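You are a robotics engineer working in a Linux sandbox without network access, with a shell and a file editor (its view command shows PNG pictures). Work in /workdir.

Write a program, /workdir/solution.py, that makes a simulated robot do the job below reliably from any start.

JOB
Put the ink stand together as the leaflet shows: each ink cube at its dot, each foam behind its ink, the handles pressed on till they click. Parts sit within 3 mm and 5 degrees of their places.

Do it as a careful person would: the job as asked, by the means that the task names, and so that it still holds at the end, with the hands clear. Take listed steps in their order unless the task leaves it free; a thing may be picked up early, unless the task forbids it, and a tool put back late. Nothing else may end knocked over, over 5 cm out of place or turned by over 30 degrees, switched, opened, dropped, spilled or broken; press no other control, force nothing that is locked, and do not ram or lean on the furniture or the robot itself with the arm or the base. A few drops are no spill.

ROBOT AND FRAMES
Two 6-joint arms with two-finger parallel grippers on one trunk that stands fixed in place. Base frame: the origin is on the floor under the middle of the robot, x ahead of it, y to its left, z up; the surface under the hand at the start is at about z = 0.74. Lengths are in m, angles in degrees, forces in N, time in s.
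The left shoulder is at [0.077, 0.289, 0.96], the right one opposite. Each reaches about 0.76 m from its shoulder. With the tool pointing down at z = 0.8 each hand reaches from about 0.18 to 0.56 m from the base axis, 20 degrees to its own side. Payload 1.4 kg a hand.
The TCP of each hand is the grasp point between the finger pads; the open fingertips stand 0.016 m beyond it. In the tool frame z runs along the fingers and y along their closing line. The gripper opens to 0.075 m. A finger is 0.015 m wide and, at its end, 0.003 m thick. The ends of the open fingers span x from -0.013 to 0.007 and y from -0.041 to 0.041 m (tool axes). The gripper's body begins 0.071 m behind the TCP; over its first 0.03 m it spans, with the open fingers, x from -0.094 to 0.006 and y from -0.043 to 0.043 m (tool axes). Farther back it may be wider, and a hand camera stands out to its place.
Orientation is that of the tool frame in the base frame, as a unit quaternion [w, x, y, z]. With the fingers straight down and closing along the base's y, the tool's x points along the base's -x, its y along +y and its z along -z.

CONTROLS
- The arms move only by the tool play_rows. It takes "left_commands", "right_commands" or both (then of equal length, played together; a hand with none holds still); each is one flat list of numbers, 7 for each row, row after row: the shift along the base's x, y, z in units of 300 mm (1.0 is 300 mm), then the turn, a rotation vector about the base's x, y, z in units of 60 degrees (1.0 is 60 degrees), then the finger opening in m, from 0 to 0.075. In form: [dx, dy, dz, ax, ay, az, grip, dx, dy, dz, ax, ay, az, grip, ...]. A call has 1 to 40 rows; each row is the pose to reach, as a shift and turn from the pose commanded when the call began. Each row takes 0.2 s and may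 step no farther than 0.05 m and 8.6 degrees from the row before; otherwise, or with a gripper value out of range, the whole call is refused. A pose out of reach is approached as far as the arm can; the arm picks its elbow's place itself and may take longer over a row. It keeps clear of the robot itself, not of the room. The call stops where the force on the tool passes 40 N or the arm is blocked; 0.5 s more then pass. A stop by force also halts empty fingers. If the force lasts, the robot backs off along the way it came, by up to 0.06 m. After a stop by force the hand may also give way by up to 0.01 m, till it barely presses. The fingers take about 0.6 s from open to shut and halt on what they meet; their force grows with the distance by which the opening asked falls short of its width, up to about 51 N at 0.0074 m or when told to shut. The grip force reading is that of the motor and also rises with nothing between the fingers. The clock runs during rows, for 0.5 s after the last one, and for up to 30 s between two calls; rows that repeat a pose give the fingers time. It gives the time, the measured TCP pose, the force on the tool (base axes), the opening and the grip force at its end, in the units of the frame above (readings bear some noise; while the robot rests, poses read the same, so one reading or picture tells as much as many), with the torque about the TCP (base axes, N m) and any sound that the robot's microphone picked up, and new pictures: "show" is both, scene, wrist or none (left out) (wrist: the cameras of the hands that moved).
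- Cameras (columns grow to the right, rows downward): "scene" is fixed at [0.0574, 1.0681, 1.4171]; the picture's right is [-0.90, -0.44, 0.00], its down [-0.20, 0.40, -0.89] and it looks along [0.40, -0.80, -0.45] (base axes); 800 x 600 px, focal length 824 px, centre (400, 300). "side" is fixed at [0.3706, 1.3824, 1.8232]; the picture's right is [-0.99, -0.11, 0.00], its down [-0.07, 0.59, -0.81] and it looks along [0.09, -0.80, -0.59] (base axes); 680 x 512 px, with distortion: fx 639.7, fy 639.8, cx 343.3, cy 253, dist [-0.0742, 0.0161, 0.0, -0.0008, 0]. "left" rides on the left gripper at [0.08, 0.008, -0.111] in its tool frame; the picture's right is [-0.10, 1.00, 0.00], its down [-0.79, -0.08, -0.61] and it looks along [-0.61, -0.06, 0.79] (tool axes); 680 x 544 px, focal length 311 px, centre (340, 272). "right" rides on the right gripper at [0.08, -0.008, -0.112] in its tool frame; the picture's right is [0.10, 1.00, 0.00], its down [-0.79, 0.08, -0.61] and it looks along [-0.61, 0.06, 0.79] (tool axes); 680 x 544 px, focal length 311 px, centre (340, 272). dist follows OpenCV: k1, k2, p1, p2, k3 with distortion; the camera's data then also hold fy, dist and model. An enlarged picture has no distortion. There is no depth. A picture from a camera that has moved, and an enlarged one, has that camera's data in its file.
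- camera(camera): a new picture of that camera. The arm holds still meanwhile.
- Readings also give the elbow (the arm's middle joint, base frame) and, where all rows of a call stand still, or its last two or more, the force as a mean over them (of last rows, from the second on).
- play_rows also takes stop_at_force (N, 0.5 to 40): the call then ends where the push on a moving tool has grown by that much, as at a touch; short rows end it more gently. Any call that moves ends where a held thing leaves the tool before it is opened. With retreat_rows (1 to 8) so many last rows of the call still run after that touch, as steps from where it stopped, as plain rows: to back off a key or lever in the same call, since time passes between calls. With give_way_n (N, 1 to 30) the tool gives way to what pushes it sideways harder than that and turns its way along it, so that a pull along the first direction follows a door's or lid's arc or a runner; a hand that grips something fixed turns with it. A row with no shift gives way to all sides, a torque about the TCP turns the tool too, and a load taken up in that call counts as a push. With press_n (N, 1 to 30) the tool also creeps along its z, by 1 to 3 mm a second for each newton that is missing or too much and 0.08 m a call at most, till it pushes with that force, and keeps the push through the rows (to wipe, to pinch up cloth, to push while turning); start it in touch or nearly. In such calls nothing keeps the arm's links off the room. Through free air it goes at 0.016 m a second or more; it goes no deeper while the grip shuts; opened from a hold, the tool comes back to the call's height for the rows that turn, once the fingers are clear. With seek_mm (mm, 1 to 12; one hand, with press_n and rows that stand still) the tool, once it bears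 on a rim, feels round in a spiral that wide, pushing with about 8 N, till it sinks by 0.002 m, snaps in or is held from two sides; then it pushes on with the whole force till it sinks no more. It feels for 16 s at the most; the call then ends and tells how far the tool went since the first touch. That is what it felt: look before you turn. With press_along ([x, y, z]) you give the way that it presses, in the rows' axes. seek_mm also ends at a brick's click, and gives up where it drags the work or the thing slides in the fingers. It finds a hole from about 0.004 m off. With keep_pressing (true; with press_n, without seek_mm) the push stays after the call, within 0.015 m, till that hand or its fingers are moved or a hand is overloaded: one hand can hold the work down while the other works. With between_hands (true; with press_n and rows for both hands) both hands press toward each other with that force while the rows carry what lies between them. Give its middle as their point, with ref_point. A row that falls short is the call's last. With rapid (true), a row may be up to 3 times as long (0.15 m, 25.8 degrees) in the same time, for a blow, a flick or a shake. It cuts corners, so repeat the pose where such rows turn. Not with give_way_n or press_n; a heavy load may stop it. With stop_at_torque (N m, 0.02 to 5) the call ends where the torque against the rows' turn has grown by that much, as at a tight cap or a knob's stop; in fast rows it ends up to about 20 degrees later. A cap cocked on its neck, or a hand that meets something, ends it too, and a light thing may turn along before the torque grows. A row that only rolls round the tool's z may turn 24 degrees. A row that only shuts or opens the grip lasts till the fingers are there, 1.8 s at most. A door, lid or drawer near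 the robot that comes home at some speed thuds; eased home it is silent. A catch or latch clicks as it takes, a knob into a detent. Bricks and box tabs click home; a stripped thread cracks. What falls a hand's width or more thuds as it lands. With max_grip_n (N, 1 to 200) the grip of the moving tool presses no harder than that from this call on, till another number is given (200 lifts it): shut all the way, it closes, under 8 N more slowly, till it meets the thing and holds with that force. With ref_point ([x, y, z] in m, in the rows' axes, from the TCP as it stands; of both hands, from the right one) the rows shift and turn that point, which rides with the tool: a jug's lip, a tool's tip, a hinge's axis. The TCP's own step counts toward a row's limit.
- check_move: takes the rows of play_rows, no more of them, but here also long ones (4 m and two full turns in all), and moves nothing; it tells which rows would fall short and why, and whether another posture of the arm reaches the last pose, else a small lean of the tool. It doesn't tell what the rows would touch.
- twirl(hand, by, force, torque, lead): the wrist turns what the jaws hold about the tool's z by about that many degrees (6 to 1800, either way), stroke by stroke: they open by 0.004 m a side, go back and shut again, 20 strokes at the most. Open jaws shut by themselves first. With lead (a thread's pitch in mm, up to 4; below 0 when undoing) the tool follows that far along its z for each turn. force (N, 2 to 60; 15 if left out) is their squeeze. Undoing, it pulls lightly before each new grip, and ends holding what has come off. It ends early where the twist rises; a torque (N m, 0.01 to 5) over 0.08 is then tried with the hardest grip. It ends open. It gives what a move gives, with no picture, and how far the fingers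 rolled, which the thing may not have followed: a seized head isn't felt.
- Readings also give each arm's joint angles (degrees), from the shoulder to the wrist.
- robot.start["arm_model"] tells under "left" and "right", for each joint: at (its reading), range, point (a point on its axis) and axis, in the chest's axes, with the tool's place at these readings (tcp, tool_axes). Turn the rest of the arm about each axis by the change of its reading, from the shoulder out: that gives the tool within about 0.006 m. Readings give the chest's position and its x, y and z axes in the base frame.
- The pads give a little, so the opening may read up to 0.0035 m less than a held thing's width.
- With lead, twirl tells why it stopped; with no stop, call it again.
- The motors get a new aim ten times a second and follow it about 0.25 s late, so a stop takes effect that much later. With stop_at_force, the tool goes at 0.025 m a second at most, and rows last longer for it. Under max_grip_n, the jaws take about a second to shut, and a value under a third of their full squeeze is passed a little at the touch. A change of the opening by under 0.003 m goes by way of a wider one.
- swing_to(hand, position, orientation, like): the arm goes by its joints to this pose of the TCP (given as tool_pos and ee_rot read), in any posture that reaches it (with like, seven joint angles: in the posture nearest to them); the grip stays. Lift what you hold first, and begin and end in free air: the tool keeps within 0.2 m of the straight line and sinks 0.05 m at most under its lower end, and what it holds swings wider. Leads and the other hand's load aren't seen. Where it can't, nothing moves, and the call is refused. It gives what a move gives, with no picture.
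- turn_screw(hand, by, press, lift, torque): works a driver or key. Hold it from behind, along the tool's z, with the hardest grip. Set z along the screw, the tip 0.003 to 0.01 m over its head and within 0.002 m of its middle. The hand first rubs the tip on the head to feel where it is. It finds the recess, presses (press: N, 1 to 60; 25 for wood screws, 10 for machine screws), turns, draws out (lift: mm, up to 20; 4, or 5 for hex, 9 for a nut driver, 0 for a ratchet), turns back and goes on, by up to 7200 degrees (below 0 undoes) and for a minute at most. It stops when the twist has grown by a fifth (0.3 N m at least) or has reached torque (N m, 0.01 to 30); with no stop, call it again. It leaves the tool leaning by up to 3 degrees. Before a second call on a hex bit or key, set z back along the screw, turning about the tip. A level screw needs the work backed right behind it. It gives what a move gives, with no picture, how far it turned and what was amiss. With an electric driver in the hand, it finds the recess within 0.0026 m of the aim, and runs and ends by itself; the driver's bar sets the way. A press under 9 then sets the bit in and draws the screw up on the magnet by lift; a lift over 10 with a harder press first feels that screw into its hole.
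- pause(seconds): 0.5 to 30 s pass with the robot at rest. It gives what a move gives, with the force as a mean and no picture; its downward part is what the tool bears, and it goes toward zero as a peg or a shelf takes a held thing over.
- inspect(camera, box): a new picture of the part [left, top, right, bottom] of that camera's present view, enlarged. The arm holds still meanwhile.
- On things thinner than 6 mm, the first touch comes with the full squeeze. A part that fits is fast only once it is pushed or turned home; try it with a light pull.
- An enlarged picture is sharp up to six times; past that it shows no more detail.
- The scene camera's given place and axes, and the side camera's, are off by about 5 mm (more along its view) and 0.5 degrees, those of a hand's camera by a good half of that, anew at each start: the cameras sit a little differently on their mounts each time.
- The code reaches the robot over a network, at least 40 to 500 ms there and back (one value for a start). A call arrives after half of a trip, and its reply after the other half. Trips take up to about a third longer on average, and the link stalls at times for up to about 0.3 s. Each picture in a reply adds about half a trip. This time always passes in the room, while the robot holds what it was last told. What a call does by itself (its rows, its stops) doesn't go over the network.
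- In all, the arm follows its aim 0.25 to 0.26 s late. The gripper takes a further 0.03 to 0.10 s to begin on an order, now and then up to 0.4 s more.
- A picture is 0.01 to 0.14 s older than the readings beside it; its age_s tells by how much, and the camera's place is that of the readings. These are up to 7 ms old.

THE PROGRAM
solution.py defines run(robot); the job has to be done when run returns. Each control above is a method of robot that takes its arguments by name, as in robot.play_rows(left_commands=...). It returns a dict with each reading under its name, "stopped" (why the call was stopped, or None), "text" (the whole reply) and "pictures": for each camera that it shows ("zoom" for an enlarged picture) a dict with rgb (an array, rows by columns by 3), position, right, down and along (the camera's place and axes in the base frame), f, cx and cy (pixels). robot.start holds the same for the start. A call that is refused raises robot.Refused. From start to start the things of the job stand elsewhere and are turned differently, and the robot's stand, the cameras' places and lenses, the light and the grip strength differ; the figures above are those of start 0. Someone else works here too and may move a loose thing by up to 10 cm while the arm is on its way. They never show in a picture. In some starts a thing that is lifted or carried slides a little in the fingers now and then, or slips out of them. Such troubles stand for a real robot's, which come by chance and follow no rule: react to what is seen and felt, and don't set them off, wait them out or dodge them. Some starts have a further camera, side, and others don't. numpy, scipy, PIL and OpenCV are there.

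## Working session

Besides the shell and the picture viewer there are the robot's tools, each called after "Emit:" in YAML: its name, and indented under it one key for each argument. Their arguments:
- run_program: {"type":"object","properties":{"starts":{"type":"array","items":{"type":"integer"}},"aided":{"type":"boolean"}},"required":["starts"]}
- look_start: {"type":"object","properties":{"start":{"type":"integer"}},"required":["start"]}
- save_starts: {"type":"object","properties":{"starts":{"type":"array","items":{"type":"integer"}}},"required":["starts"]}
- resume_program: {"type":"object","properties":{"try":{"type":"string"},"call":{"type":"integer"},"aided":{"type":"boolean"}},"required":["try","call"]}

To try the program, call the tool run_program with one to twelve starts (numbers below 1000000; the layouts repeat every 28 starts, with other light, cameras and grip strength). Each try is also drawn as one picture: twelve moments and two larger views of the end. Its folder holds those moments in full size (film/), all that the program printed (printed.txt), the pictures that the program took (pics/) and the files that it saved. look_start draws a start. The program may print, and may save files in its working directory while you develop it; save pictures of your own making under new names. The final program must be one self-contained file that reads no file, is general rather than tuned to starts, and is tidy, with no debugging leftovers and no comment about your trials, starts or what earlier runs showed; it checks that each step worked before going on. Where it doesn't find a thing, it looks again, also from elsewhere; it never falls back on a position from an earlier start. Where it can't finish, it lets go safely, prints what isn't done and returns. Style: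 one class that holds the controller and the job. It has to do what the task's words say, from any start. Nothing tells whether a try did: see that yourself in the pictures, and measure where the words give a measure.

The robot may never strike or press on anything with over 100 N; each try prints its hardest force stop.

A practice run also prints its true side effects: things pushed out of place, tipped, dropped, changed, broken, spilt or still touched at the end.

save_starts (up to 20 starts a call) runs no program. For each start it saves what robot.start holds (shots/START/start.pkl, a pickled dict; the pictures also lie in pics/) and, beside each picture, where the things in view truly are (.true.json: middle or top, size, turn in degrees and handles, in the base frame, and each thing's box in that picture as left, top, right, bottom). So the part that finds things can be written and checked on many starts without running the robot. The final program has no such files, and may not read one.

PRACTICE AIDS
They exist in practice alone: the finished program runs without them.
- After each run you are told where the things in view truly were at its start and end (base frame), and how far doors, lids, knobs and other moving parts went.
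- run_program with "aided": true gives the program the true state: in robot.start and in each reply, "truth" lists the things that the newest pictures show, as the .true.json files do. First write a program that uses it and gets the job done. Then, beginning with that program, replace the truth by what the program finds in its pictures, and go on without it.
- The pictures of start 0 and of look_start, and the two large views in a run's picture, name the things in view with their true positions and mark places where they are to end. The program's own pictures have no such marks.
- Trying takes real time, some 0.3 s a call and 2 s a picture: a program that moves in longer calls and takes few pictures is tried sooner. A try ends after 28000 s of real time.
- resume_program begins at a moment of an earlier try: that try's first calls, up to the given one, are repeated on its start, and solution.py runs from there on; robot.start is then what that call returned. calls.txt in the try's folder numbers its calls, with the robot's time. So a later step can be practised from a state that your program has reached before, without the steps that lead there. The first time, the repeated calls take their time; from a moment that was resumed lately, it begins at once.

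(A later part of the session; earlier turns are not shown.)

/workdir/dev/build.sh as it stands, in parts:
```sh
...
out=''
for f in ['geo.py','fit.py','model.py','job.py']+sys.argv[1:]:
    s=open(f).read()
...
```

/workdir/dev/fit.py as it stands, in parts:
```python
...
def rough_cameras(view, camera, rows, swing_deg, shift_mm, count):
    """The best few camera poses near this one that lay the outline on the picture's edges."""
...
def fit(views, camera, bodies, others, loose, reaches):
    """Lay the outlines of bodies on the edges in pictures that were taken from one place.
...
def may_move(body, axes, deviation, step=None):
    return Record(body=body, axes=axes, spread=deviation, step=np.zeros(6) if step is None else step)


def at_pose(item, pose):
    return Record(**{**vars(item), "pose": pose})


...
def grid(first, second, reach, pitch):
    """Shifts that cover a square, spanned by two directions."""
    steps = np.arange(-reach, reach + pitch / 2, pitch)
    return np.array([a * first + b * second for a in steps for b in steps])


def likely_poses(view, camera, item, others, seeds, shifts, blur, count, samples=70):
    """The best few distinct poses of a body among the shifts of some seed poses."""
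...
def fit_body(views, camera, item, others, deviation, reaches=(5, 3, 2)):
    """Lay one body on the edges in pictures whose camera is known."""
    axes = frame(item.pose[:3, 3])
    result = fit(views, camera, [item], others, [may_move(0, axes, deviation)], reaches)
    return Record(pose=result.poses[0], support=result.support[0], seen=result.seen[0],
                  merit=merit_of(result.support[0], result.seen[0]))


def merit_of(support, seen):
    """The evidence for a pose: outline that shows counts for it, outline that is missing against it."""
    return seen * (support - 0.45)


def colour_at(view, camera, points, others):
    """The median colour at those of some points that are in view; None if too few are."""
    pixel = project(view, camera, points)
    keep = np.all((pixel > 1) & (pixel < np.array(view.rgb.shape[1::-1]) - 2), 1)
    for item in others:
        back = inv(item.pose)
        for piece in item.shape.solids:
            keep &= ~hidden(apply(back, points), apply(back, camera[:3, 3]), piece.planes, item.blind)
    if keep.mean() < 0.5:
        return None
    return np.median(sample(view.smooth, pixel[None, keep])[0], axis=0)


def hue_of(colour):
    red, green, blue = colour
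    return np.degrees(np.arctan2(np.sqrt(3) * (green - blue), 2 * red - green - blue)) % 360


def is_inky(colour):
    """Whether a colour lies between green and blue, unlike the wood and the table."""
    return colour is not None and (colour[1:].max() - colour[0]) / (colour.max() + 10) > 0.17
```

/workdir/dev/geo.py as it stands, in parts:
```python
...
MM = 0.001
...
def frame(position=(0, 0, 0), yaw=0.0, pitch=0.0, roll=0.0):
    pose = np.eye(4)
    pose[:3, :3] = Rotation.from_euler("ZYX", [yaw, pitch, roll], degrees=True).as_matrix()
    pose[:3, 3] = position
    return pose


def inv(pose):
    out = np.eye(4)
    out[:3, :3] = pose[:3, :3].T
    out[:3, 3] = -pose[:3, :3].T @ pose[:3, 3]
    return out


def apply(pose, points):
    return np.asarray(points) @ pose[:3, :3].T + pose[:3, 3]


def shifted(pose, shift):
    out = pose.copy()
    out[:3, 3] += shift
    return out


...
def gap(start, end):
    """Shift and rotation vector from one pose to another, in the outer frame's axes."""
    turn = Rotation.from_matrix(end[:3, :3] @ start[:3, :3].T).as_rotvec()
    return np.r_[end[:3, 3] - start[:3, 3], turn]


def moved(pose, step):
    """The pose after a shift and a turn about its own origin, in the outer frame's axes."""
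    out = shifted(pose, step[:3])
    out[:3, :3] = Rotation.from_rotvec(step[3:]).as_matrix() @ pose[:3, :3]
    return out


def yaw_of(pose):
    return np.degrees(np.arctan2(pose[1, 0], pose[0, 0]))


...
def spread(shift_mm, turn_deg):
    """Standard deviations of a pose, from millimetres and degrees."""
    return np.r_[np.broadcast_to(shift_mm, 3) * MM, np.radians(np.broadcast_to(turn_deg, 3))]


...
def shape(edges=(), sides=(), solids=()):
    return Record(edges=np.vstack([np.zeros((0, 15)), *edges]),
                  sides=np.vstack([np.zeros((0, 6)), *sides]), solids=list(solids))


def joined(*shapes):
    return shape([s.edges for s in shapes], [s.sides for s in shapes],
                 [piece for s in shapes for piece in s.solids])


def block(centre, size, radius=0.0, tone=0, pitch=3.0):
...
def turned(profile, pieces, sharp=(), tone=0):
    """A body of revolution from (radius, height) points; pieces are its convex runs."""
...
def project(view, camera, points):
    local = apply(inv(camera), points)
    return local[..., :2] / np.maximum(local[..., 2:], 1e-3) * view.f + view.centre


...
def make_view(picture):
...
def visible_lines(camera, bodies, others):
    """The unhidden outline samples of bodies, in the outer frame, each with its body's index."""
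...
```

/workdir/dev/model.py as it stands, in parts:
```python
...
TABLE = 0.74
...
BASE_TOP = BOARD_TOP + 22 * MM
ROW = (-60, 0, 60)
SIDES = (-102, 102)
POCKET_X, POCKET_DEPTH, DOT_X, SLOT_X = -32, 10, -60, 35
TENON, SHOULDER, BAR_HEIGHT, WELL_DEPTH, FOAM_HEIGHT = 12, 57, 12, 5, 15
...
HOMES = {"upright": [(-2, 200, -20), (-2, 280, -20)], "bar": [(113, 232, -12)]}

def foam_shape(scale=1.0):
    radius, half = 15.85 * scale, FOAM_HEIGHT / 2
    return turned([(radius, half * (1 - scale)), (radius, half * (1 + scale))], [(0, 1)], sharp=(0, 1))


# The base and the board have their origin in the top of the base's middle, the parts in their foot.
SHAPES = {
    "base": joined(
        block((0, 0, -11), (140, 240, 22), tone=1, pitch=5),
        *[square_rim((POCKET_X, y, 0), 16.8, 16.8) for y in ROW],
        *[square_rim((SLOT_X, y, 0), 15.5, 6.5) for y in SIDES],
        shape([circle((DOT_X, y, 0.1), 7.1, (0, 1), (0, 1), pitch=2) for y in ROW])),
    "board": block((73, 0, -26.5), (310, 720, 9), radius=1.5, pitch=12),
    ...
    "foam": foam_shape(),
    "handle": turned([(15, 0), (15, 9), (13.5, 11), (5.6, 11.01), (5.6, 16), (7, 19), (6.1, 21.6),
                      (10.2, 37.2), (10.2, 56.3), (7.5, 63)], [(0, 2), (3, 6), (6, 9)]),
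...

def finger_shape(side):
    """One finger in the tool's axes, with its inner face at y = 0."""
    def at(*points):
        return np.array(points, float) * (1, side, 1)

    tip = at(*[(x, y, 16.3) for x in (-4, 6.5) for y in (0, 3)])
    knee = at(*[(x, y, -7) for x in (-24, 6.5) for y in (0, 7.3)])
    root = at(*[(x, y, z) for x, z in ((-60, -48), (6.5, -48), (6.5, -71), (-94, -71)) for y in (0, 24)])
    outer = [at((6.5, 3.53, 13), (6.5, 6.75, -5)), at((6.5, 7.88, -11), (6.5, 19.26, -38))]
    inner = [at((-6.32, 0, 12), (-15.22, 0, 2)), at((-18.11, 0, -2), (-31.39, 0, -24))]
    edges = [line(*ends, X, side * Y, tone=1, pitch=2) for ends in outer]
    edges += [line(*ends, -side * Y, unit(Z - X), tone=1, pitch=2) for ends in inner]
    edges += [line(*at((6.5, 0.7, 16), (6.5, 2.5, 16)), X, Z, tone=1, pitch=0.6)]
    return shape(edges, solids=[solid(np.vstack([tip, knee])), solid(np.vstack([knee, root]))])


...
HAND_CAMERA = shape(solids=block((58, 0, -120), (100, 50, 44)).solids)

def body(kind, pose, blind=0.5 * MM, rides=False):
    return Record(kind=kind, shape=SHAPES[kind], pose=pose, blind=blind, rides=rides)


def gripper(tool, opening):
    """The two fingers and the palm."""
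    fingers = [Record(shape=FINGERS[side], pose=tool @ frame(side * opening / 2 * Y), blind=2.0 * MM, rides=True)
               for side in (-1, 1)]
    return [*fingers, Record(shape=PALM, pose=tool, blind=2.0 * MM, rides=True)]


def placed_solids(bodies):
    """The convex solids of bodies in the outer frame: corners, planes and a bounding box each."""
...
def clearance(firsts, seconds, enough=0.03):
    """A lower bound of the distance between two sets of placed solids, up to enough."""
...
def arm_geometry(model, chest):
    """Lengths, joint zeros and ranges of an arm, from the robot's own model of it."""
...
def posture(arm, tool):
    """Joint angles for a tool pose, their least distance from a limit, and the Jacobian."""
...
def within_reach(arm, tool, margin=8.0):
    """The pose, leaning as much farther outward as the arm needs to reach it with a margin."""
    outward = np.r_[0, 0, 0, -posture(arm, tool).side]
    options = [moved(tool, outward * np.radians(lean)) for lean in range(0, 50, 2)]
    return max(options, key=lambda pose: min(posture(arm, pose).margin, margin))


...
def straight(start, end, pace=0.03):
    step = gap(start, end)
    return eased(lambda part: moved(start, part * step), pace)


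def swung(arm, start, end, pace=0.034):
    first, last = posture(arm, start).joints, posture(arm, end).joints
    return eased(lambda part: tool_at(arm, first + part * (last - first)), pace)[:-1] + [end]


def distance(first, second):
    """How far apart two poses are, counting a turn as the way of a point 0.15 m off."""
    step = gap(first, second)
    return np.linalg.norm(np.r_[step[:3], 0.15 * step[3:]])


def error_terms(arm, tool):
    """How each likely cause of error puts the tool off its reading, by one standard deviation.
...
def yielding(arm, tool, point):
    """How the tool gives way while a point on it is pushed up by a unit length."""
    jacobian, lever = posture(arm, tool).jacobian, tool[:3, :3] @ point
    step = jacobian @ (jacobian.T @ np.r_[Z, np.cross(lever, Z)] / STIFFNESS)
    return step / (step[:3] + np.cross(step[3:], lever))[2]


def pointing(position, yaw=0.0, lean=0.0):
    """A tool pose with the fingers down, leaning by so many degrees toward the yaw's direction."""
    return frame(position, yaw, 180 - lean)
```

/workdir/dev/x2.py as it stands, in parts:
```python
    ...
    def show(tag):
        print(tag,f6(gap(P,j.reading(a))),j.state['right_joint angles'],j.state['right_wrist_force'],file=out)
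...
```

```bash
cd /workdir/dev; cp job.py job_v2.py; cp model.py model_v2.py; cp fit.py fit_v2.py; cp probe.py probe_v2.py
python3 - <<'EOF'
import re
m=open('model.py').read()
old=m[m.index('def foam_shape'):m.index('# The base and the board have')]
new='''def foam_shape(scale=1.0):
    radius, half = 15.85 * scale, FOAM_HEIGHT / 2
    return turned([(radius, half * (1 - scale)), (radius, half * (1 + scale))], [(0, 1)], sharp=(0, 1))


def handle_shape(foot=0):
    profile = [(15, 0), (15, 9), (13.5, 11), (5.6, 11.01), (5.6, 16), (7, 19), (6.1, 21.6),
               (10.2, 37.2), (10.2, 56.3), (7.5, 63)]
    return turned(np.array(profile) + (0, foot), [(0, 2), (3, 6), (6, 9)])


'''
m=m.replace(old,new)
m=m.replace('''# The base and the board have their origin in the top of the base's middle, the parts in their foot.
SHAPES = {
''','''# The base and the board have their origin in the top of the base's middle, the parts in their foot.
# A dauber is a handle that has clicked on its foam.
SHAPES = {
    "table": shape(solids=block((0, 0, -50), (2000, 2000, 100)).solids),
''')
old=m[m.index('    "handle": turned('):m.index('def finger_shape')]
new='''    "handle": handle_shape(),
    "dauber": joined(foam_shape(), handle_shape(FOAM_HEIGHT)),
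}


def rings(*circles, centre=(0, 0, 0)):
    """Points on level circles, each given by its radius and its height."""
    angle = np.arange(16) * np.pi / 8
    return np.vstack([np.c_[r * np.cos(angle), r * np.sin(angle), h + 0 * angle] + centre for r, h in circles]) * MM


def grip(width, height, yaw=0, offset=0):
    """A place for the finger pads on a part; they close along the y of its pose."""
    return Record(width=width, pose=frame((0, offset * MM, height * MM), yaw), cost=(offset / 60) ** 2)


def resting(kind, pitch=0, roll=0):
    """The pose of a part that is tipped so and lies on a floor, with its middle over the origin."""
    pose = frame(pitch=pitch, roll=roll)
    points = apply(pose, np.vstack([piece.points for piece in SHAPES[kind].solids]))
    return shifted(pose, -np.r_[(points.min(0) + points.max(0))[:2] / 2, points[:, 2].min()])


def part_facts(kind, height, turns, grips, squeeze, skin, tipped=(), flips=False, feet=(0,)):
    """What there is to know about a kind of part.

    turns: in how many yaws it looks the same; flips: whether it does upside down too;
    squeeze: the grip force (N); skin: circles on which its colour shows;
    tipped: pitch and roll of the ways in which it can lie; feet: the y of what must find its seat.
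    """
    alike = [frame(yaw=360 * k / turns) for k in range(turns)]
    alike += [frame(height * MM * Z, roll=180) @ turn for turn in alike if flips]
    return Record(middle=height / 2 * MM * Z, turns=turns, alike=alike, grips=grips, squeeze=squeeze,
                  skin=rings(*skin), rests=[resting(kind, *angles) for angles in [(0, 0), *tipped]],
                  feet=np.outer(feet, Y) * MM)


ROUND = 24
# In the order of the leaflet's steps.
PARTS = {
    "cube": part_facts("cube", 22, 4, [grip(32, 14.5)], 25, [(12, 22), (16.5, 17.5)], [(90, 0), (180, 0)]),
    "upright": part_facts("upright", 69, 2, [grip(12, 45), grip(50, 45, 90)], 40, [(6, 35), (6, 45)],
                          [(0, 90), (90, 0)], flips=True),
    "bar": part_facts("bar", 12, 2, [grip(54, 0, 90, y) for y in range(-60, 61, 20)], 40, [(24, 12)], feet=SIDES),
    "foam": part_facts("foam", 15, ROUND, [grip(32, 12)], 6, [(11, 15), (16, 7.5)], [(90, 0)], flips=True),
    "dauber": part_facts("dauber", 78, ROUND, [grip(20, 59)], 40, [(16, 11), (11, 0)], [(95.7, 0)]),
    "handle": part_facts("handle", 63, ROUND, [grip(20, 44)], 40, [(10.2, 47)], [(95.8, 0)]),
}
COUNTS = {"bar": 1, "upright": 2, "cube": 3, "foam": 3, "handle": 3}
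INKED = ("cube", "foam", "dauber")


def middle_of(part):
    return apply(part.pose, PARTS[part.kind].middle)


def unspun(item, pose):
    """A new pose for a thing; a round one keeps its turn about its own axis."""
    if item.kind in PARTS and PARTS[item.kind].turns == ROUND:
        return pose @ frame(yaw=yaw_of(inv(pose) @ item.pose))
    return pose


def swivelled(part, **angles):
    """The pose of a part after a turn about its middle, in the outer frame's axes."""
    return frame(middle_of(part), **angles) @ frame(-middle_of(part)) @ part.pose


def seat_on(on, position, sink):
    """A place for a part's foot on another thing, so many mm under the mouth that leads to it."""
    return Record(on=on, offset=frame((np.array(position) - sink * Z) * MM), sink=sink)


def place_of(seat):
    return seat.on.pose @ seat.offset


# ---------------------------------------------------------------- the hand

OPEN = 0.075
PAD = np.array([-1, 0, 10]) * MM


def fingertips(tool, width=0):
    return apply(tool, np.array([(x, side * width / 2, 16) for x in (-4, 6.5) for side in (-1, 1)]) * MM)


def depth_of(part, tool):
    """How far below the top of a part the fingertips reach, in mm."""
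    return (max(piece.high[2] for piece in placed_solids([part])) - fingertips(tool)[:, 2].min()) / MM


'''
m=m.replace(old,new)
m=m.replace('''def body(kind, pose, blind=0.5 * MM, rides=False):
    return Record(kind=kind, shape=SHAPES[kind], pose=pose, blind=blind, rides=rides)
''','''def body(kind, pose, blind=0.5 * MM):
    """A thing in the room; it hides what lies behind it, and blind farther round."""
    return Record(kind=kind, shape=SHAPES[kind], pose=pose, blind=blind, rides=False)
''')
open('model.py','w').write(m)
f=open('fit.py').read()
f=f.replace("    if keep.mean() < 0.5:\n        return None\n","    if keep.sum() < 3:\n        return None\n")
open('fit.py','w').write(f)
EOF
cat > job.py <<'EOF'
from model import *


# ---------------------------------------------------------------- the job

ROW_UNITS = np.r_[[0.3] * 3, [np.radians(60)] * 3]
# How far a thing may have moved from one picture to the next.
LEVEL = spread((0.6, 0.6, 0.01), (0.01, 0.01, 0.8))
ASKEW = spread(0.8, 1.5)
IN_HAND = spread((1.0, 0.4, 1.0), (0.7, 2.0, 0.7))
MODEL_NOISE = spread(0.8, 0.15)
SEATED = spread((2.4, 2.4, 2), (4, 4, 8))
# Points to look at, from the middle of the base (m).
VIEWPOINTS = [(0.03, -0.16), (0.03, 0.16), (0.08, -0.24), (0.05, 0.24), (-0.06, -0.22), (-0.06, 0.22),
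              (-0.1, 0), (0.1, 0)]
# A camera judges distance least well, so further tries at a seat are shifted along its view (mm).
NUDGES = (0, 0, 1.5, -1.5, 0, 3, -3)
MOST_TRIES = 12


class Trouble(Exception):
    """A step has not worked out."""


class InkStandJob:
    """Drives the two arms and puts the ink stand together."""

    def __init__(self, robot):
        self.robot = robot
        self.state = dict(robot.start)
        self.arms = [self.make_arm(hand) for hand in ("right", "left")]
        self.busy = self.arms[0]
        self.table = body("table", frame(TABLE * Z))
        self.base = self.board = None
        self.fixtures, self.parts, self.dots = [], [], [None] * len(ROW)

    # ------------------------------------------------------------ where the hands are

    def make_arm(self, hand):
        arm = arm_geometry(self.state["arm_model"][hand], np.array(self.state["chest position"]))
        arm.hand, arm.held, arm.sightings, arm.sag, arm.calibrated = hand, None, [], np.zeros(6), False
        arm.aim, arm.grip = self.reading(arm), min(self.opening(arm), OPEN)
        arm.mount = inv(arm.aim) @ make_view(self.state["pictures"][hand]).told
        arm.causes, arm.doubt = np.zeros(24), np.eye(24)
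        return arm

    def call(self, control, **arguments):
        try:
            reply = getattr(self.robot, control)(**arguments)
        except self.robot.Refused as refusal:
            raise Trouble(f"{control} was refused: {refusal}") from refusal
        self.state.update(reply)
        if re.search(r"heard:.*(snap|click)", reply["text"]):
            self.take_in_click()
        return reply

    def reading(self, arm):
        pose = frame(self.state[f"{arm.hand}_tool_pos"])
        pose[:3, :3] = Rotation.from_quat(np.roll(self.state[f"{arm.hand}_ee_rot"], -1)).as_matrix()
        return pose

    def opening(self, arm):
        return self.state[f"{arm.hand}_opening"]

    def error_at(self, arm, read):
        """How far the tool truly lies from where it is read, as learnt from the pictures so far."""
        error = error_terms(arm, read) @ arm.causes
        if arm.sightings:
            last = arm.sightings[-1]
            error += (last.error - last.terms @ arm.causes) * np.exp(-(distance(read, last.read) / 0.1) ** 2)
        return error

    def doubt_at(self, arm, read):
        terms = error_terms(arm, read)
        return np.sqrt(np.diag(terms @ arm.doubt @ terms.T) + MODEL_NOISE ** 2)

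    def learn(self, arm, read, tool, covariance):
        arm.sightings = [s for s in arm.sightings if distance(s.read, read) > 0.02]
        arm.sightings.append(Record(read=read, error=gap(read, tool), terms=error_terms(arm, read),
                                    weight=1 / (np.diag(covariance) + MODEL_NOISE ** 2)))
        arm.doubt = np.linalg.inv(np.eye(24) + sum(s.terms.T * s.weight @ s.terms for s in arm.sightings))
        arm.causes = arm.doubt @ sum(s.terms.T @ (s.weight * s.error) for s in arm.sightings)

    def true_for(self, arm, read):
        return moved(read, self.error_at(arm, read))

    def read_for(self, arm, tool, rounds=3):
        read = tool
        for _ in range(rounds):
            read = moved(tool, -self.error_at(arm, read))
        return read

    def tool(self, arm):
        return self.true_for(arm, self.reading(arm))

    # ------------------------------------------------------------ moving

    def play(self, arm, aims, **options):
        """Send the arm through these commanded poses."""
        for first in range(0, len(aims), 40):
            chunk = aims[first:first + 40]
            rows = [np.r_[gap(arm.aim, aim) / ROW_UNITS, arm.grip] for aim in chunk]
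            reply = self.call("play_rows", **{f"{arm.hand}_commands": np.ravel(rows).tolist()}, **options)
            arm.aim = chunk[-1]
            if reply["stopped"] or "out of reach" in reply["text"]:
                arm.aim = self.reading(arm)
                raise Trouble(f"the {arm.hand} arm was stopped: {reply['stopped'] or 'out of reach'}")

    def set_grip(self, arm, opening, **options):
        arm.grip = float(np.clip(opening, 0, OPEN))
        self.play(arm, [arm.aim], **options)

    def reachable(self, arm, tool):
        return self.true_for(arm, within_reach(arm, self.read_for(arm, tool), 3.0))

    def move(self, arm, tool, pace=0.02):
        """Go straight to a pose that is near."""
        aim = moved(self.read_for(arm, tool), arm.sag)
        self.play(arm, straight(arm.aim, aim, pace) + [aim])

    def rise(self, arm, height):
        self.move(arm, self.reachable(arm, shifted(self.tool(arm), height * MM * Z)), 0.012)

    def come_down(self, arm, tool, points, tolerance, tries):
        """Lower the hand to a pose, again and again till the soft joints bring some points down true."""
        count = len(self.parts)
        for attempt in range(tries):
            aim = moved(self.read_for(arm, tool), arm.sag)
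            above = shifted(aim, 9 * MM * Z)
            self.play(arm, straight(arm.aim, above, 0.015) + straight(above, aim, 0.005) + [aim])
            arm.sag += (gap(self.reading(arm), arm.aim) - arm.sag) * (0.8 if attempt == 0 else 0.5)
            miss = (apply(tool, points) - apply(self.tool(arm), points)) * (1, 1, 0.3)
            clicked = len(self.parts) < count
            if clicked or np.abs(miss).max() < tolerance * MM * (1 + 0.15 * attempt):
                return

    def push(self, arm, free, beyond):
        """Go down by so many mm, and then bear down by so many more without sliding off sideways."""
        low = shifted(arm.aim, -free * MM * Z)
        aim = moved(low, -beyond * MM * yielding(arm, low, arm.held.grasp[:3, 3]))
        self.play(arm, straight(arm.aim, low, 0.005) + straight(low, aim, 0.005) + [aim])

    def hand_solids(self, tool, opening, load=None):
        pieces = [*gripper(tool, opening), Record(shape=HAND_CAMERA, pose=tool)]
        return placed_solids(pieces + ([at_pose(load, tool @ load.grasp)] if load else []))

    def things(self, *left_out):
        """All that is known to be in the room."""
        return [item for item in self.fixtures + self.parts
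                if not item.lost and all(item is not other for other in left_out)]

    def obstacles(self, *left_out):
        return placed_solids([self.table, *self.things(*left_out)])

    def travel(self, arm, goal):
        """Go to a pose by the lowest way that clears everything."""
        obstacles, opening = self.obstacles(arm.held), max(arm.grip, self.opening(arm))

        def room(read):
            return clearance(self.hand_solids(self.true_for(arm, read), opening, arm.held), obstacles)

        start, end = arm.aim, moved(self.read_for(arm, goal), arm.sag)
        if posture(arm, end).margin < 0:
            raise Trouble(f"the {arm.hand} arm can't reach its goal")
        wanted = min(14 * MM, room(start) - 2 * MM, room(end) - 2 * MM)
        for height in min(start[2, 3], end[2, 3]) + np.arange(0, 0.24, 0.02):
            up, over = (within_reach(arm, shifted(pose, (height - pose[2, 3]) * Z)) if height > pose[2, 3] else pose
                        for pose in (start, end))
            across = swung(arm, up, over)
            if all(room(pose) > wanted for pose in across):
                break
        self.play(arm, straight(start, up) + across + straight(over, end, 0.02) + [end])
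        arm.sag = (arm.sag + gap(self.reading(arm), arm.aim)) / 2

    def park(self, arm):
        aside = pointing((0.27, 1.1 * arm.foot[1], 0.95))
        if distance(arm.aim, aside) > 0.04:
            self.travel(arm, self.true_for(arm, aside))

    def turn_to(self, arm):
        """Let this arm work, with the other one out of its way."""
        for other in self.arms:
            if other is not arm:
                self.park(other)
        self.busy = arm

    # ------------------------------------------------------------ seeing

    def pictures(self, arm, spots=()):
        """The hand camera's picture, and an enlarged one of each spot (a point and a radius)."""
        views = [make_view(self.call("camera", camera=arm.hand)["pictures"][arm.hand])]
        camera, size = self.tool(arm) @ arm.mount, np.array(views[0].rgb.shape[1::-1])
        for point, radius in spots:
            half = size * np.clip(radius * views[0].f / np.linalg.norm(point - camera[:3, 3]) / size[1], 0.1, 0.3)
            centre = np.clip(project(views[0], camera, point), half, size - half)
            box = [int(round(value)) for value in (*(centre - half), *(centre + half))]
            views.append(make_view(self.call("inspect", camera=arm.hand, box=box)["pictures"]["zoom"]))
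        return views

    def calibrate(self, arm):
        """Find how the camera sits on the hand, from where the open fingers show."""
        views = self.pictures(arm, [(self.tool(arm)[:3, 3], 42 * MM)])
        fingers = [Record(**{**vars(finger), "rides": False}) for finger in gripper(np.eye(4), self.opening(arm))[:2]]
        starts = [np.r_[shift, 0, 0, 0] * MM for shift in [(0, 0, 0), *(3 * np.eye(3)), *(-3 * np.eye(3))]]
        fits = [fit(views, arm.mount, fingers, [], [may_move(None, arm.mount, spread(5, 0.1), start)], (8, 5, 3, 2))
                for start in starts]
        best = max(fits, key=lambda result: result.support.min())
        if best.support.min() > 0.55:
            arm.mount, arm.calibrated, arm.sightings = best.camera, True, []

    def find_camera(self, arm, view, things, hand):
        """Where the hand truly is, as a step from where it is thought to be."""
        tool, doubt = self.tool(arm), self.doubt_at(arm, self.reading(arm))
        camera, axes = tool @ arm.mount, frame(tool[:3, 3])

        def refined(guess, reaches):
            loose = may_move(None, axes, doubt, gap(tool, guess @ inv(arm.mount)))
            result = fit([view], camera, things, hand, [loose], reaches)
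            return np.sum(result.support * result.seen) / max(result.seen.sum(), 40), loose.step

        found = [refined(camera, (6, 4, 3, 2))]
        if found[0][0] < 0.7:
            swing = np.clip(3 * np.degrees(doubt[3:].max()), 2.4, 9.6)
            shifts = (-24, -12, 0, 12, 24) if doubt[:3].max() > 8 * MM else (-5, 0, 5)
            guesses = rough_cameras(view, camera, visible_lines(camera, things, hand), swing, shifts, 4)
            found += [refined(guess, (8, 5, 3, 2)) for guess in guesses]
        support, step = max(found, key=lambda entry: entry[0])
        if support < 0.5:
            raise Trouble(f"the {arm.hand} camera doesn't show the stand")
        return step

    def look(self, arm, spots=()):
        """Take a picture, and bring the places of the hand and of all in view up to date."""
        views = self.pictures(arm, spots)
        read, tool, load = self.reading(arm), self.tool(arm), arm.held
        for part in self.parts:
            if part.placed and part.kind != "bar":
                part.pose = place_of(part.seat) @ part.play

        def hand_at(pose):
            if load:
                load.pose = pose @ load.grasp
            return gripper(pose, self.opening(arm))

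        step = self.find_camera(arm, views[0], self.things(load), hand_at(tool) + [load] * bool(load))
        sight = Record(views=views, camera=moved(tool, step) @ arm.mount, hand=hand_at(moved(tool, step)))
        self.follow_parts(arm, sight)
        hand, things = hand_at(tool), self.things()
        loose = [may_move(None, frame(tool[:3, 3]), self.doubt_at(arm, read), step)]
        for index, item in enumerate(things):
            if item.doubt is not None:
                axes = tool @ frame(PAD) if item is load else frame(item.pose[:3, 3])
                loose.append(may_move(index, axes, item.doubt))
        result = fit(views, tool @ arm.mount, things, hand, loose, (3, 2, 2))
        tool = result.camera @ inv(arm.mount)
        self.learn(arm, read, tool, result.covariance[:6, :6])
        sight.camera, sight.hand = result.camera, hand_at(tool)
        for item, pose, seen, support in zip(things, result.poses, result.seen, result.support):
            item.seen, item.support, item.shown = seen, support, seen > 8 and support > 0.5
            if item.shown and item.doubt is not None:
                item.pose = unspun(item, pose)
        if load:
            load.grasp = inv(tool) @ load.pose
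        return sight

    def follow_parts(self, arm, sight):
        """Search the picture for the loose parts that aren't where they were thought to be."""
        things, tool = self.things(), sight.camera @ inv(arm.mount)
        still = may_move(None, sight.camera, spread(0.01, 0.01))
        check = fit(sight.views[:1], sight.camera, things, sight.hand, [still], (2,))
        for item, seen, support in zip(things, check.seen, check.support):
            if item.kind not in PARTS or item.placed or seen < 12 or support > 0.6:
                continue
            best = self.refit_load(sight, item, tool) if item is arm.held else self.refit_resting(sight, item)
            if best.support > max(0.55, support + 0.1) and best.merit > merit_of(support, seen) + 3:
                item.pose, item.doubt = unspun(item, best.pose), best.doubt
                item.grasp = inv(tool) @ item.pose
            elif support < 0.35 and seen > 20 and item is not arm.held:
                item.lost, item.shown = True, False
                self.find_again(sight, item, PARTS[item.kind].rests[:1])

    def refit(self, sight, part, seeds, shifts, deviation, doubt):
        """The best fit of a part to the pictures, among some seed poses and their shifts."""
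        others = sight.hand + self.things(part)
        guesses = likely_poses(sight.views[0], sight.camera, part, others, seeds, shifts, 3, 4)
        fits = [fit_body(sight.views, sight.camera, at_pose(part, pose), others, deviation)
                for pose in [part.pose, *guesses]]
        return Record(**vars(max(fits, key=lambda result: result.merit)), doubt=doubt)

    def refit_load(self, sight, part, tool):
        """A held part can slide along the pads and turn between them."""
        pivot = tool @ frame(PAD)
        seeds = [pivot @ frame(pitch=pitch) @ inv(pivot) @ part.pose for pitch in range(-32, 33, 4)]
        return self.refit(sight, part, seeds, grid(tool[:3, 0], tool[:3, 2], 14 * MM, MM), spread(1.5, 3), part.doubt)

    def refit_resting(self, sight, part):
        """A resting part can be pushed; one that has just left the hand can also lie askew."""
        seeds, shifts = [swivelled(part, yaw=yaw) for yaw in (-8, 0, 8)], grid(X, Y, 12 * MM, MM)
        level = self.refit(sight, part, seeds, shifts, spread((3, 3, 0.01), (0.01, 0.01, 5)), part.doubt)
        if level.support > 0.6 or not part.unsettled:
            return level
        seeds = [shifted(swivelled(part, pitch=pitch, roll=roll), lift * MM * Z)
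                 for lift in (2, 6) for pitch in (-14, 0, 14) for roll in (-14, 0, 14)]
        askew = self.refit(sight, part, seeds, shifts, spread(3, 6), ASKEW)
        return askew if askew.support > level.support + 0.15 else level

    def floor_under(self, point, solids):
        """The height of the topmost of some level solids at a place."""
        return max([TABLE] + [piece.high[2] for piece in solids
                              if np.all(piece.normals @ (*point[:2], piece.high[2] - 2 * MM) + piece.levels < 0)])

    def floors(self, part=None):
        """The solids on which a part can lie."""
        return placed_solids([item for item in self.things(part) if item.kind in ("board", "base", "stops", "bar")])

    def colour_of(self, sight, item):
        others = [*sight.hand, *self.things(item), body(item.kind, item.pose, -MM)]
        return colour_at(sight.views[0], sight.camera, apply(item.pose, PARTS[item.kind].skin), others)

    def confirmed(self, sight, kind, guesses, least=0.68):
        """The parts of a kind that show at guessed poses and aren't known yet, the surest first."""
        others, found, kept = sight.hand + self.things(), [], []
        for pose in guesses:
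            result = fit_body(sight.views, sight.camera, body(kind, pose), others, spread((5, 5, 0.01), (0.01, 0.01, 8)))
            item = body(kind, result.pose)
            item.colour, item.merit, item.doubt = self.colour_of(sight, item), result.merit, LEVEL
            if result.support > least and result.seen > 12 and is_inky(item.colour) == (kind in INKED):
                found.append(item)
        for item in sorted(found, key=lambda entry: -entry.merit):
            known = [other for other in self.things() if other.kind in PARTS and other.kind != "bar"] + kept
            if clearance(placed_solids([item]), placed_solids(known)) > -3 * MM:
                kept.append(item)
        return kept

    def guesses(self, sight, kind, rests):
        """Poses at which a part of a kind may lie in the picture, in one of some ways."""
        view, floors, found = sight.views[0], self.floors(), []
        cells = apply(self.board.pose, grid(X, Y, 0.4, 0.05) + (0.073, 0, 0))
        pixels = project(view, sight.camera, cells)
        near = np.linalg.norm(cells - sight.camera[:3, 3], axis=1) < 0.45
        cells = cells[near & np.all((pixels > -20) & (pixels < np.array(view.rgb.shape[1::-1]) + 20), 1)]
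        for rest in rests:
            period = 360 // PARTS[kind].turns if abs(rest[2, 2]) > 0.99 else 360
            yaws = yaw_of(self.board.pose) + np.arange(0, period, 5 if kind == "bar" else 15)
            seeds = [frame((x, y, self.floor_under((x, y), floors)), yaw) @ rest
                     for x, y, _ in cells if 0.2 < x < 0.75 for yaw in yaws]
            for pose in likely_poses(view, sight.camera, body(kind, rest), sight.hand, seeds,
                                     grid(X, Y, 26 * MM, 2 * MM), 3, 18):
                place = (pose @ inv(rest))[:3, 3]
                found.append(shifted(pose, (self.floor_under(place, floors) - place[2]) * Z))
        return found

    def find_again(self, sight, part, rests):
        """Search a picture for a part that was lost."""
        seats = [place_of(other.seat) for other in self.parts if other.kind == part.kind and other.seat]
        found = self.confirmed(sight, part.kind, [part.pose, *seats, *self.guesses(sight, part.kind, rests)])
        for item in found:
            if part.kind not in INKED or abs(hue_of(item.colour) - hue_of(part.colour)) < 22:
                part.pose, part.doubt, part.lost, part.shown = item.pose, item.doubt, False, True
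                return

    def look_from_afar(self, point, reach, arm=None, spots=()):
        """Look at a point from so far off, with the fingers open and out of the way."""
        arm = arm or min(self.arms, key=lambda candidate: np.linalg.norm(candidate.foot - point))
        self.turn_to(arm)
        back = frame(-reach * frame(pitch=-16)[:3, 2] - arm.mount[:3, 3])
        options = [pointing(point, 0, lean) @ back for lean in range(14, 50, 3)]
        arm.grip = OPEN
        self.travel(arm, max(options, key=lambda tool: min(posture(arm, self.read_for(arm, tool)).margin, 8)))
        if not arm.calibrated:
            self.calibrate(arm)
        return self.look(arm, spots)

    def search_for(self, part):
        """Look for a part where it was last seen, then from elsewhere."""
        last = np.r_[middle_of(part)[:2], BASE_TOP]
        elsewhere = sorted((apply(self.board.pose, (x, y, 0)) for x, y in VIEWPOINTS),
                           key=lambda point: np.linalg.norm(point - last))
        for point in [last, *elsewhere]:
            with suppress(Trouble):
                sight = self.look_from_afar(point, 0.25, spots=[(middle_of(part), 70 * MM)])
                if not part.shown:
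                    part.lost = True
                    self.find_again(sight, part, PARTS[part.kind].rests)
                if part.shown:
                    return
        raise Trouble(f"the {part.kind} wasn't found")

    # ------------------------------------------------------------ finding the kit

    def add(self, item, doubt):
        item.doubt, item.lost, item.shown, item.unsettled = doubt, False, True, False
        item.placed, item.seat, item.tries = False, None, 0
        (self.parts if item.kind in PARTS else self.fixtures).append(item)
        return item

    def of_kind(self, kind):
        return [part for part in self.parts if part.kind == kind]

    def find_stand(self):
        """Find the base on its board, in the fixed camera's picture or else in a hand's."""
        kit = Record(shape=joined(SHAPES["base"], SHAPES["board"]), blind=0, rides=False)
        seeds = [frame((x, y, BASE_TOP), yaw) for x in (0.42, 0.58) for y in (-0.24, -0.08, 0.08, 0.24)
                 for yaw in range(-36, 37, 4)]
        hands = [piece for arm in self.arms for piece in gripper(self.reading(arm), self.opening(arm))]
        for camera in ("scene", "scene", "right", "left"):
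            view = make_view(self.call("camera", camera=camera)["pictures"][camera])
            others = [] if camera == "scene" else hands
            for pose in likely_poses(view, view.told, kit, others, seeds, grid(X, Y, 0.08, 0.006), 5, 4, 160):
                result = fit_body([view], view.told, at_pose(kit, pose), others,
                                  spread((20, 20, 5), (0.7, 0.7, 4)), (8, 5, 3, 2))
                if result.support > 0.6:
                    return frame((*result.pose[:2, 3], BASE_TOP), yaw_of(result.pose))
        raise Trouble("the base wasn't found")

    def take_stock(self, sight):
        """Note the parts and the dots that a picture shows."""
        for kind, count in COUNTS.items():
            homes = [self.board.pose @ frame(np.array(home) * MM) for home in HOMES.get(kind, [])]
            found = self.confirmed(sight, kind, homes, 0.4)
            if not homes and len(self.of_kind(kind)) < count:
                found = self.confirmed(sight, kind, self.guesses(sight, kind, PARTS[kind].rests[:1]))
            for item in found[:count - len(self.of_kind(kind))]:
                self.add(item, LEVEL)
        for index, y in enumerate(ROW):
            points = apply(self.base.pose, rings((3, 0), centre=(DOT_X, y, 0)))
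            colour = colour_at(sight.views[0], sight.camera, points, sight.hand)
            if is_inky(colour):
                self.dots[index] = hue_of(colour)

    def survey(self):
        pose = self.find_stand()
        self.board = self.add(body("board", pose, -2 * MM), None)
        self.base = self.add(body("base", pose), spread((0.5, 0.5, 0.01), (0.01, 0.01, 0.2)))
        self.add(body("stops", pose, 0), None)
        for number, (x, y) in enumerate(VIEWPOINTS):
            with suppress(Trouble):
                reach = 0.32 if number < len(self.arms) else 0.27
                self.take_stock(self.look_from_afar(apply(pose, (x, y, 0)), reach, self.arms[int(y > 0)]))
            if number and len(self.parts) == sum(COUNTS.values()) and None not in self.dots:
                return
        raise Trouble("not all parts and dots were found")

    def by_colour(self, kind):
        """The parts of a kind in the order of the dots that they belong to."""
        parts = sorted(self.of_kind(kind), key=lambda part: hue_of(part.colour))
        return [parts[rank] for rank in np.argsort(np.argsort(self.dots))]

    def assign_seats(self):
        """Give the parts their seats, and put them in the order of the work."""
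        cubes, foams, bar = self.by_colour("cube"), self.by_colour("foam"), self.of_kind("bar")[0]
        uprights, handles = (sorted(self.of_kind(kind), key=lambda part: part.pose[1, 3])
                             for kind in ("upright", "handle"))
        for y, cube, foam in zip(ROW, cubes, foams):
            cube.seat = seat_on(self.base, (POCKET_X, y, 0), POCKET_DEPTH)
            foam.seat = seat_on(bar, (0, y, BAR_HEIGHT), WELL_DEPTH)
        for y, upright in zip(SIDES, uprights):
            upright.seat = seat_on(self.base, (SLOT_X, y, 0), TENON)
        bar.seat = seat_on(self.base, (SLOT_X, 0, SHOULDER), TENON)
        self.parts = [*cubes, *uprights, bar, *foams[::-1], *handles[::-1]]

    # ------------------------------------------------------------ planning

    def effort(self, arm, tool):
        """What it costs the arm to work at a pose; infinite where it can't."""
        if tool[2, 2] > -0.3 or tool[1, 1] < -0.3 or posture(arm, tool).margin < -12:
            return np.inf
        read = self.read_for(arm, tool, 1)
        margin = min(posture(arm, shifted(read, lift * Z)).margin for lift in (0, 0.025))
        return np.inf if margin < 2 else max(0, 12 - margin) ** 2 / 50 + 0.3 * tool[0, 1] ** 2

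    def crowding(self, tool, opening, obstacles):
        room = clearance(self.hand_solids(tool, opening * MM), obstacles, 6 * MM)
        return np.inf if room < 0.5 * MM else (6 * MM - room) / (3 * MM)

    def holds(self, part):
        """Tool poses that take hold of a part as it lies, each with its width and its cost."""
        facts, floors, bar = PARTS[part.kind], self.floors(part), part.kind == "bar"
        for turn, spot in itertools.product(facts.alike, facts.grips):
            closing, point = (part.pose @ turn @ spot.pose)[:3, [1, 3]].T
            if abs(closing[2]) > 0.5 or closing[1] < -0.3 or point[2] < middle_of(part)[2] - 10 * MM:
                continue
            yaw, slope = np.degrees([np.arctan2(-closing[0], closing[1]), np.arcsin(closing[2])])
            lowest = max(point[2] - 6 * MM, self.floor_under(point, floors) + 3 * MM)
            for lean, roll in itertools.product(range(-40, 56, 5), range(-12, 13, 3) if bar else [0]):
                tool = frame(yaw=yaw, roll=slope + roll) @ pointing((0, 0, 0), 0, lean)
                position = np.r_[(point - apply(tool, PAD))[:2], lowest - fingertips(tool, spot.width)[:, 2].min()]
                cost = (lean / (15 if bar or lean < 0 else 25)) ** 2 + (roll / 8) ** 2 + spot.cost
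                yield Record(tool=shifted(tool, position), width=spot.width, cost=cost)

    def ending(self, arm, part, grasp, width, seat, limit=np.inf):
        """The cost of bringing a held part to a seat, and its turn there that costs least."""
        ends = [(place_of(seat) @ turn @ inv(grasp), turn) for turn in PARTS[part.kind].alike]
        options = sorted(((self.effort(arm, end), end, turn) for end, turn in ends), key=lambda option: option[0])
        best = Record(cost=limit, turn=None)
        for cost, end, turn in options:
            if cost >= best.cost:
                break
            cost += self.crowding(end, width + 12, placed_solids(self.things(part.origin, seat.on, *self.fixtures)))
            clear = self.crowding(shifted(end, 5 * MM * Z), width + 12, self.obstacles(part.origin)) < np.inf
            if clear and cost < best.cost:
                best = Record(cost=cost, turn=turn)
        return best

    def plan(self, part, pose, seat):
        """The easiest way for one hand to take a part from a pose to a seat."""
        around, best = self.obstacles(part), Record(cost=np.inf)
        options = [(hold.cost + self.effort(arm, hold.tool), arm, hold)
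                   for hold in self.holds(part, pose) for arm in self.arms]
        for cost, arm, hold in sorted(options, key=lambda option: option[0]):
            if cost >= best.cost:
                break
            extra, opening = min((self.crowding(hold.tool, hold.width + 2 * room, around) + (9 - room) / 4,
                                  hold.width + 2 * room) for room in (9, 4))
            grasp = inv(hold.tool) @ pose
            end = self.ending(arm, part, grasp, hold.width, seat, best.cost - cost - extra)
            if end.turn is not None:
                best = Record(cost=cost + extra + end.cost, arm=arm, seat=seat, pose=pose @ inv(end.turn),
                              grasp=grasp @ inv(end.turn), width=hold.width, opening=opening * MM)
        return best
EOF
```

```text
(no output)
```

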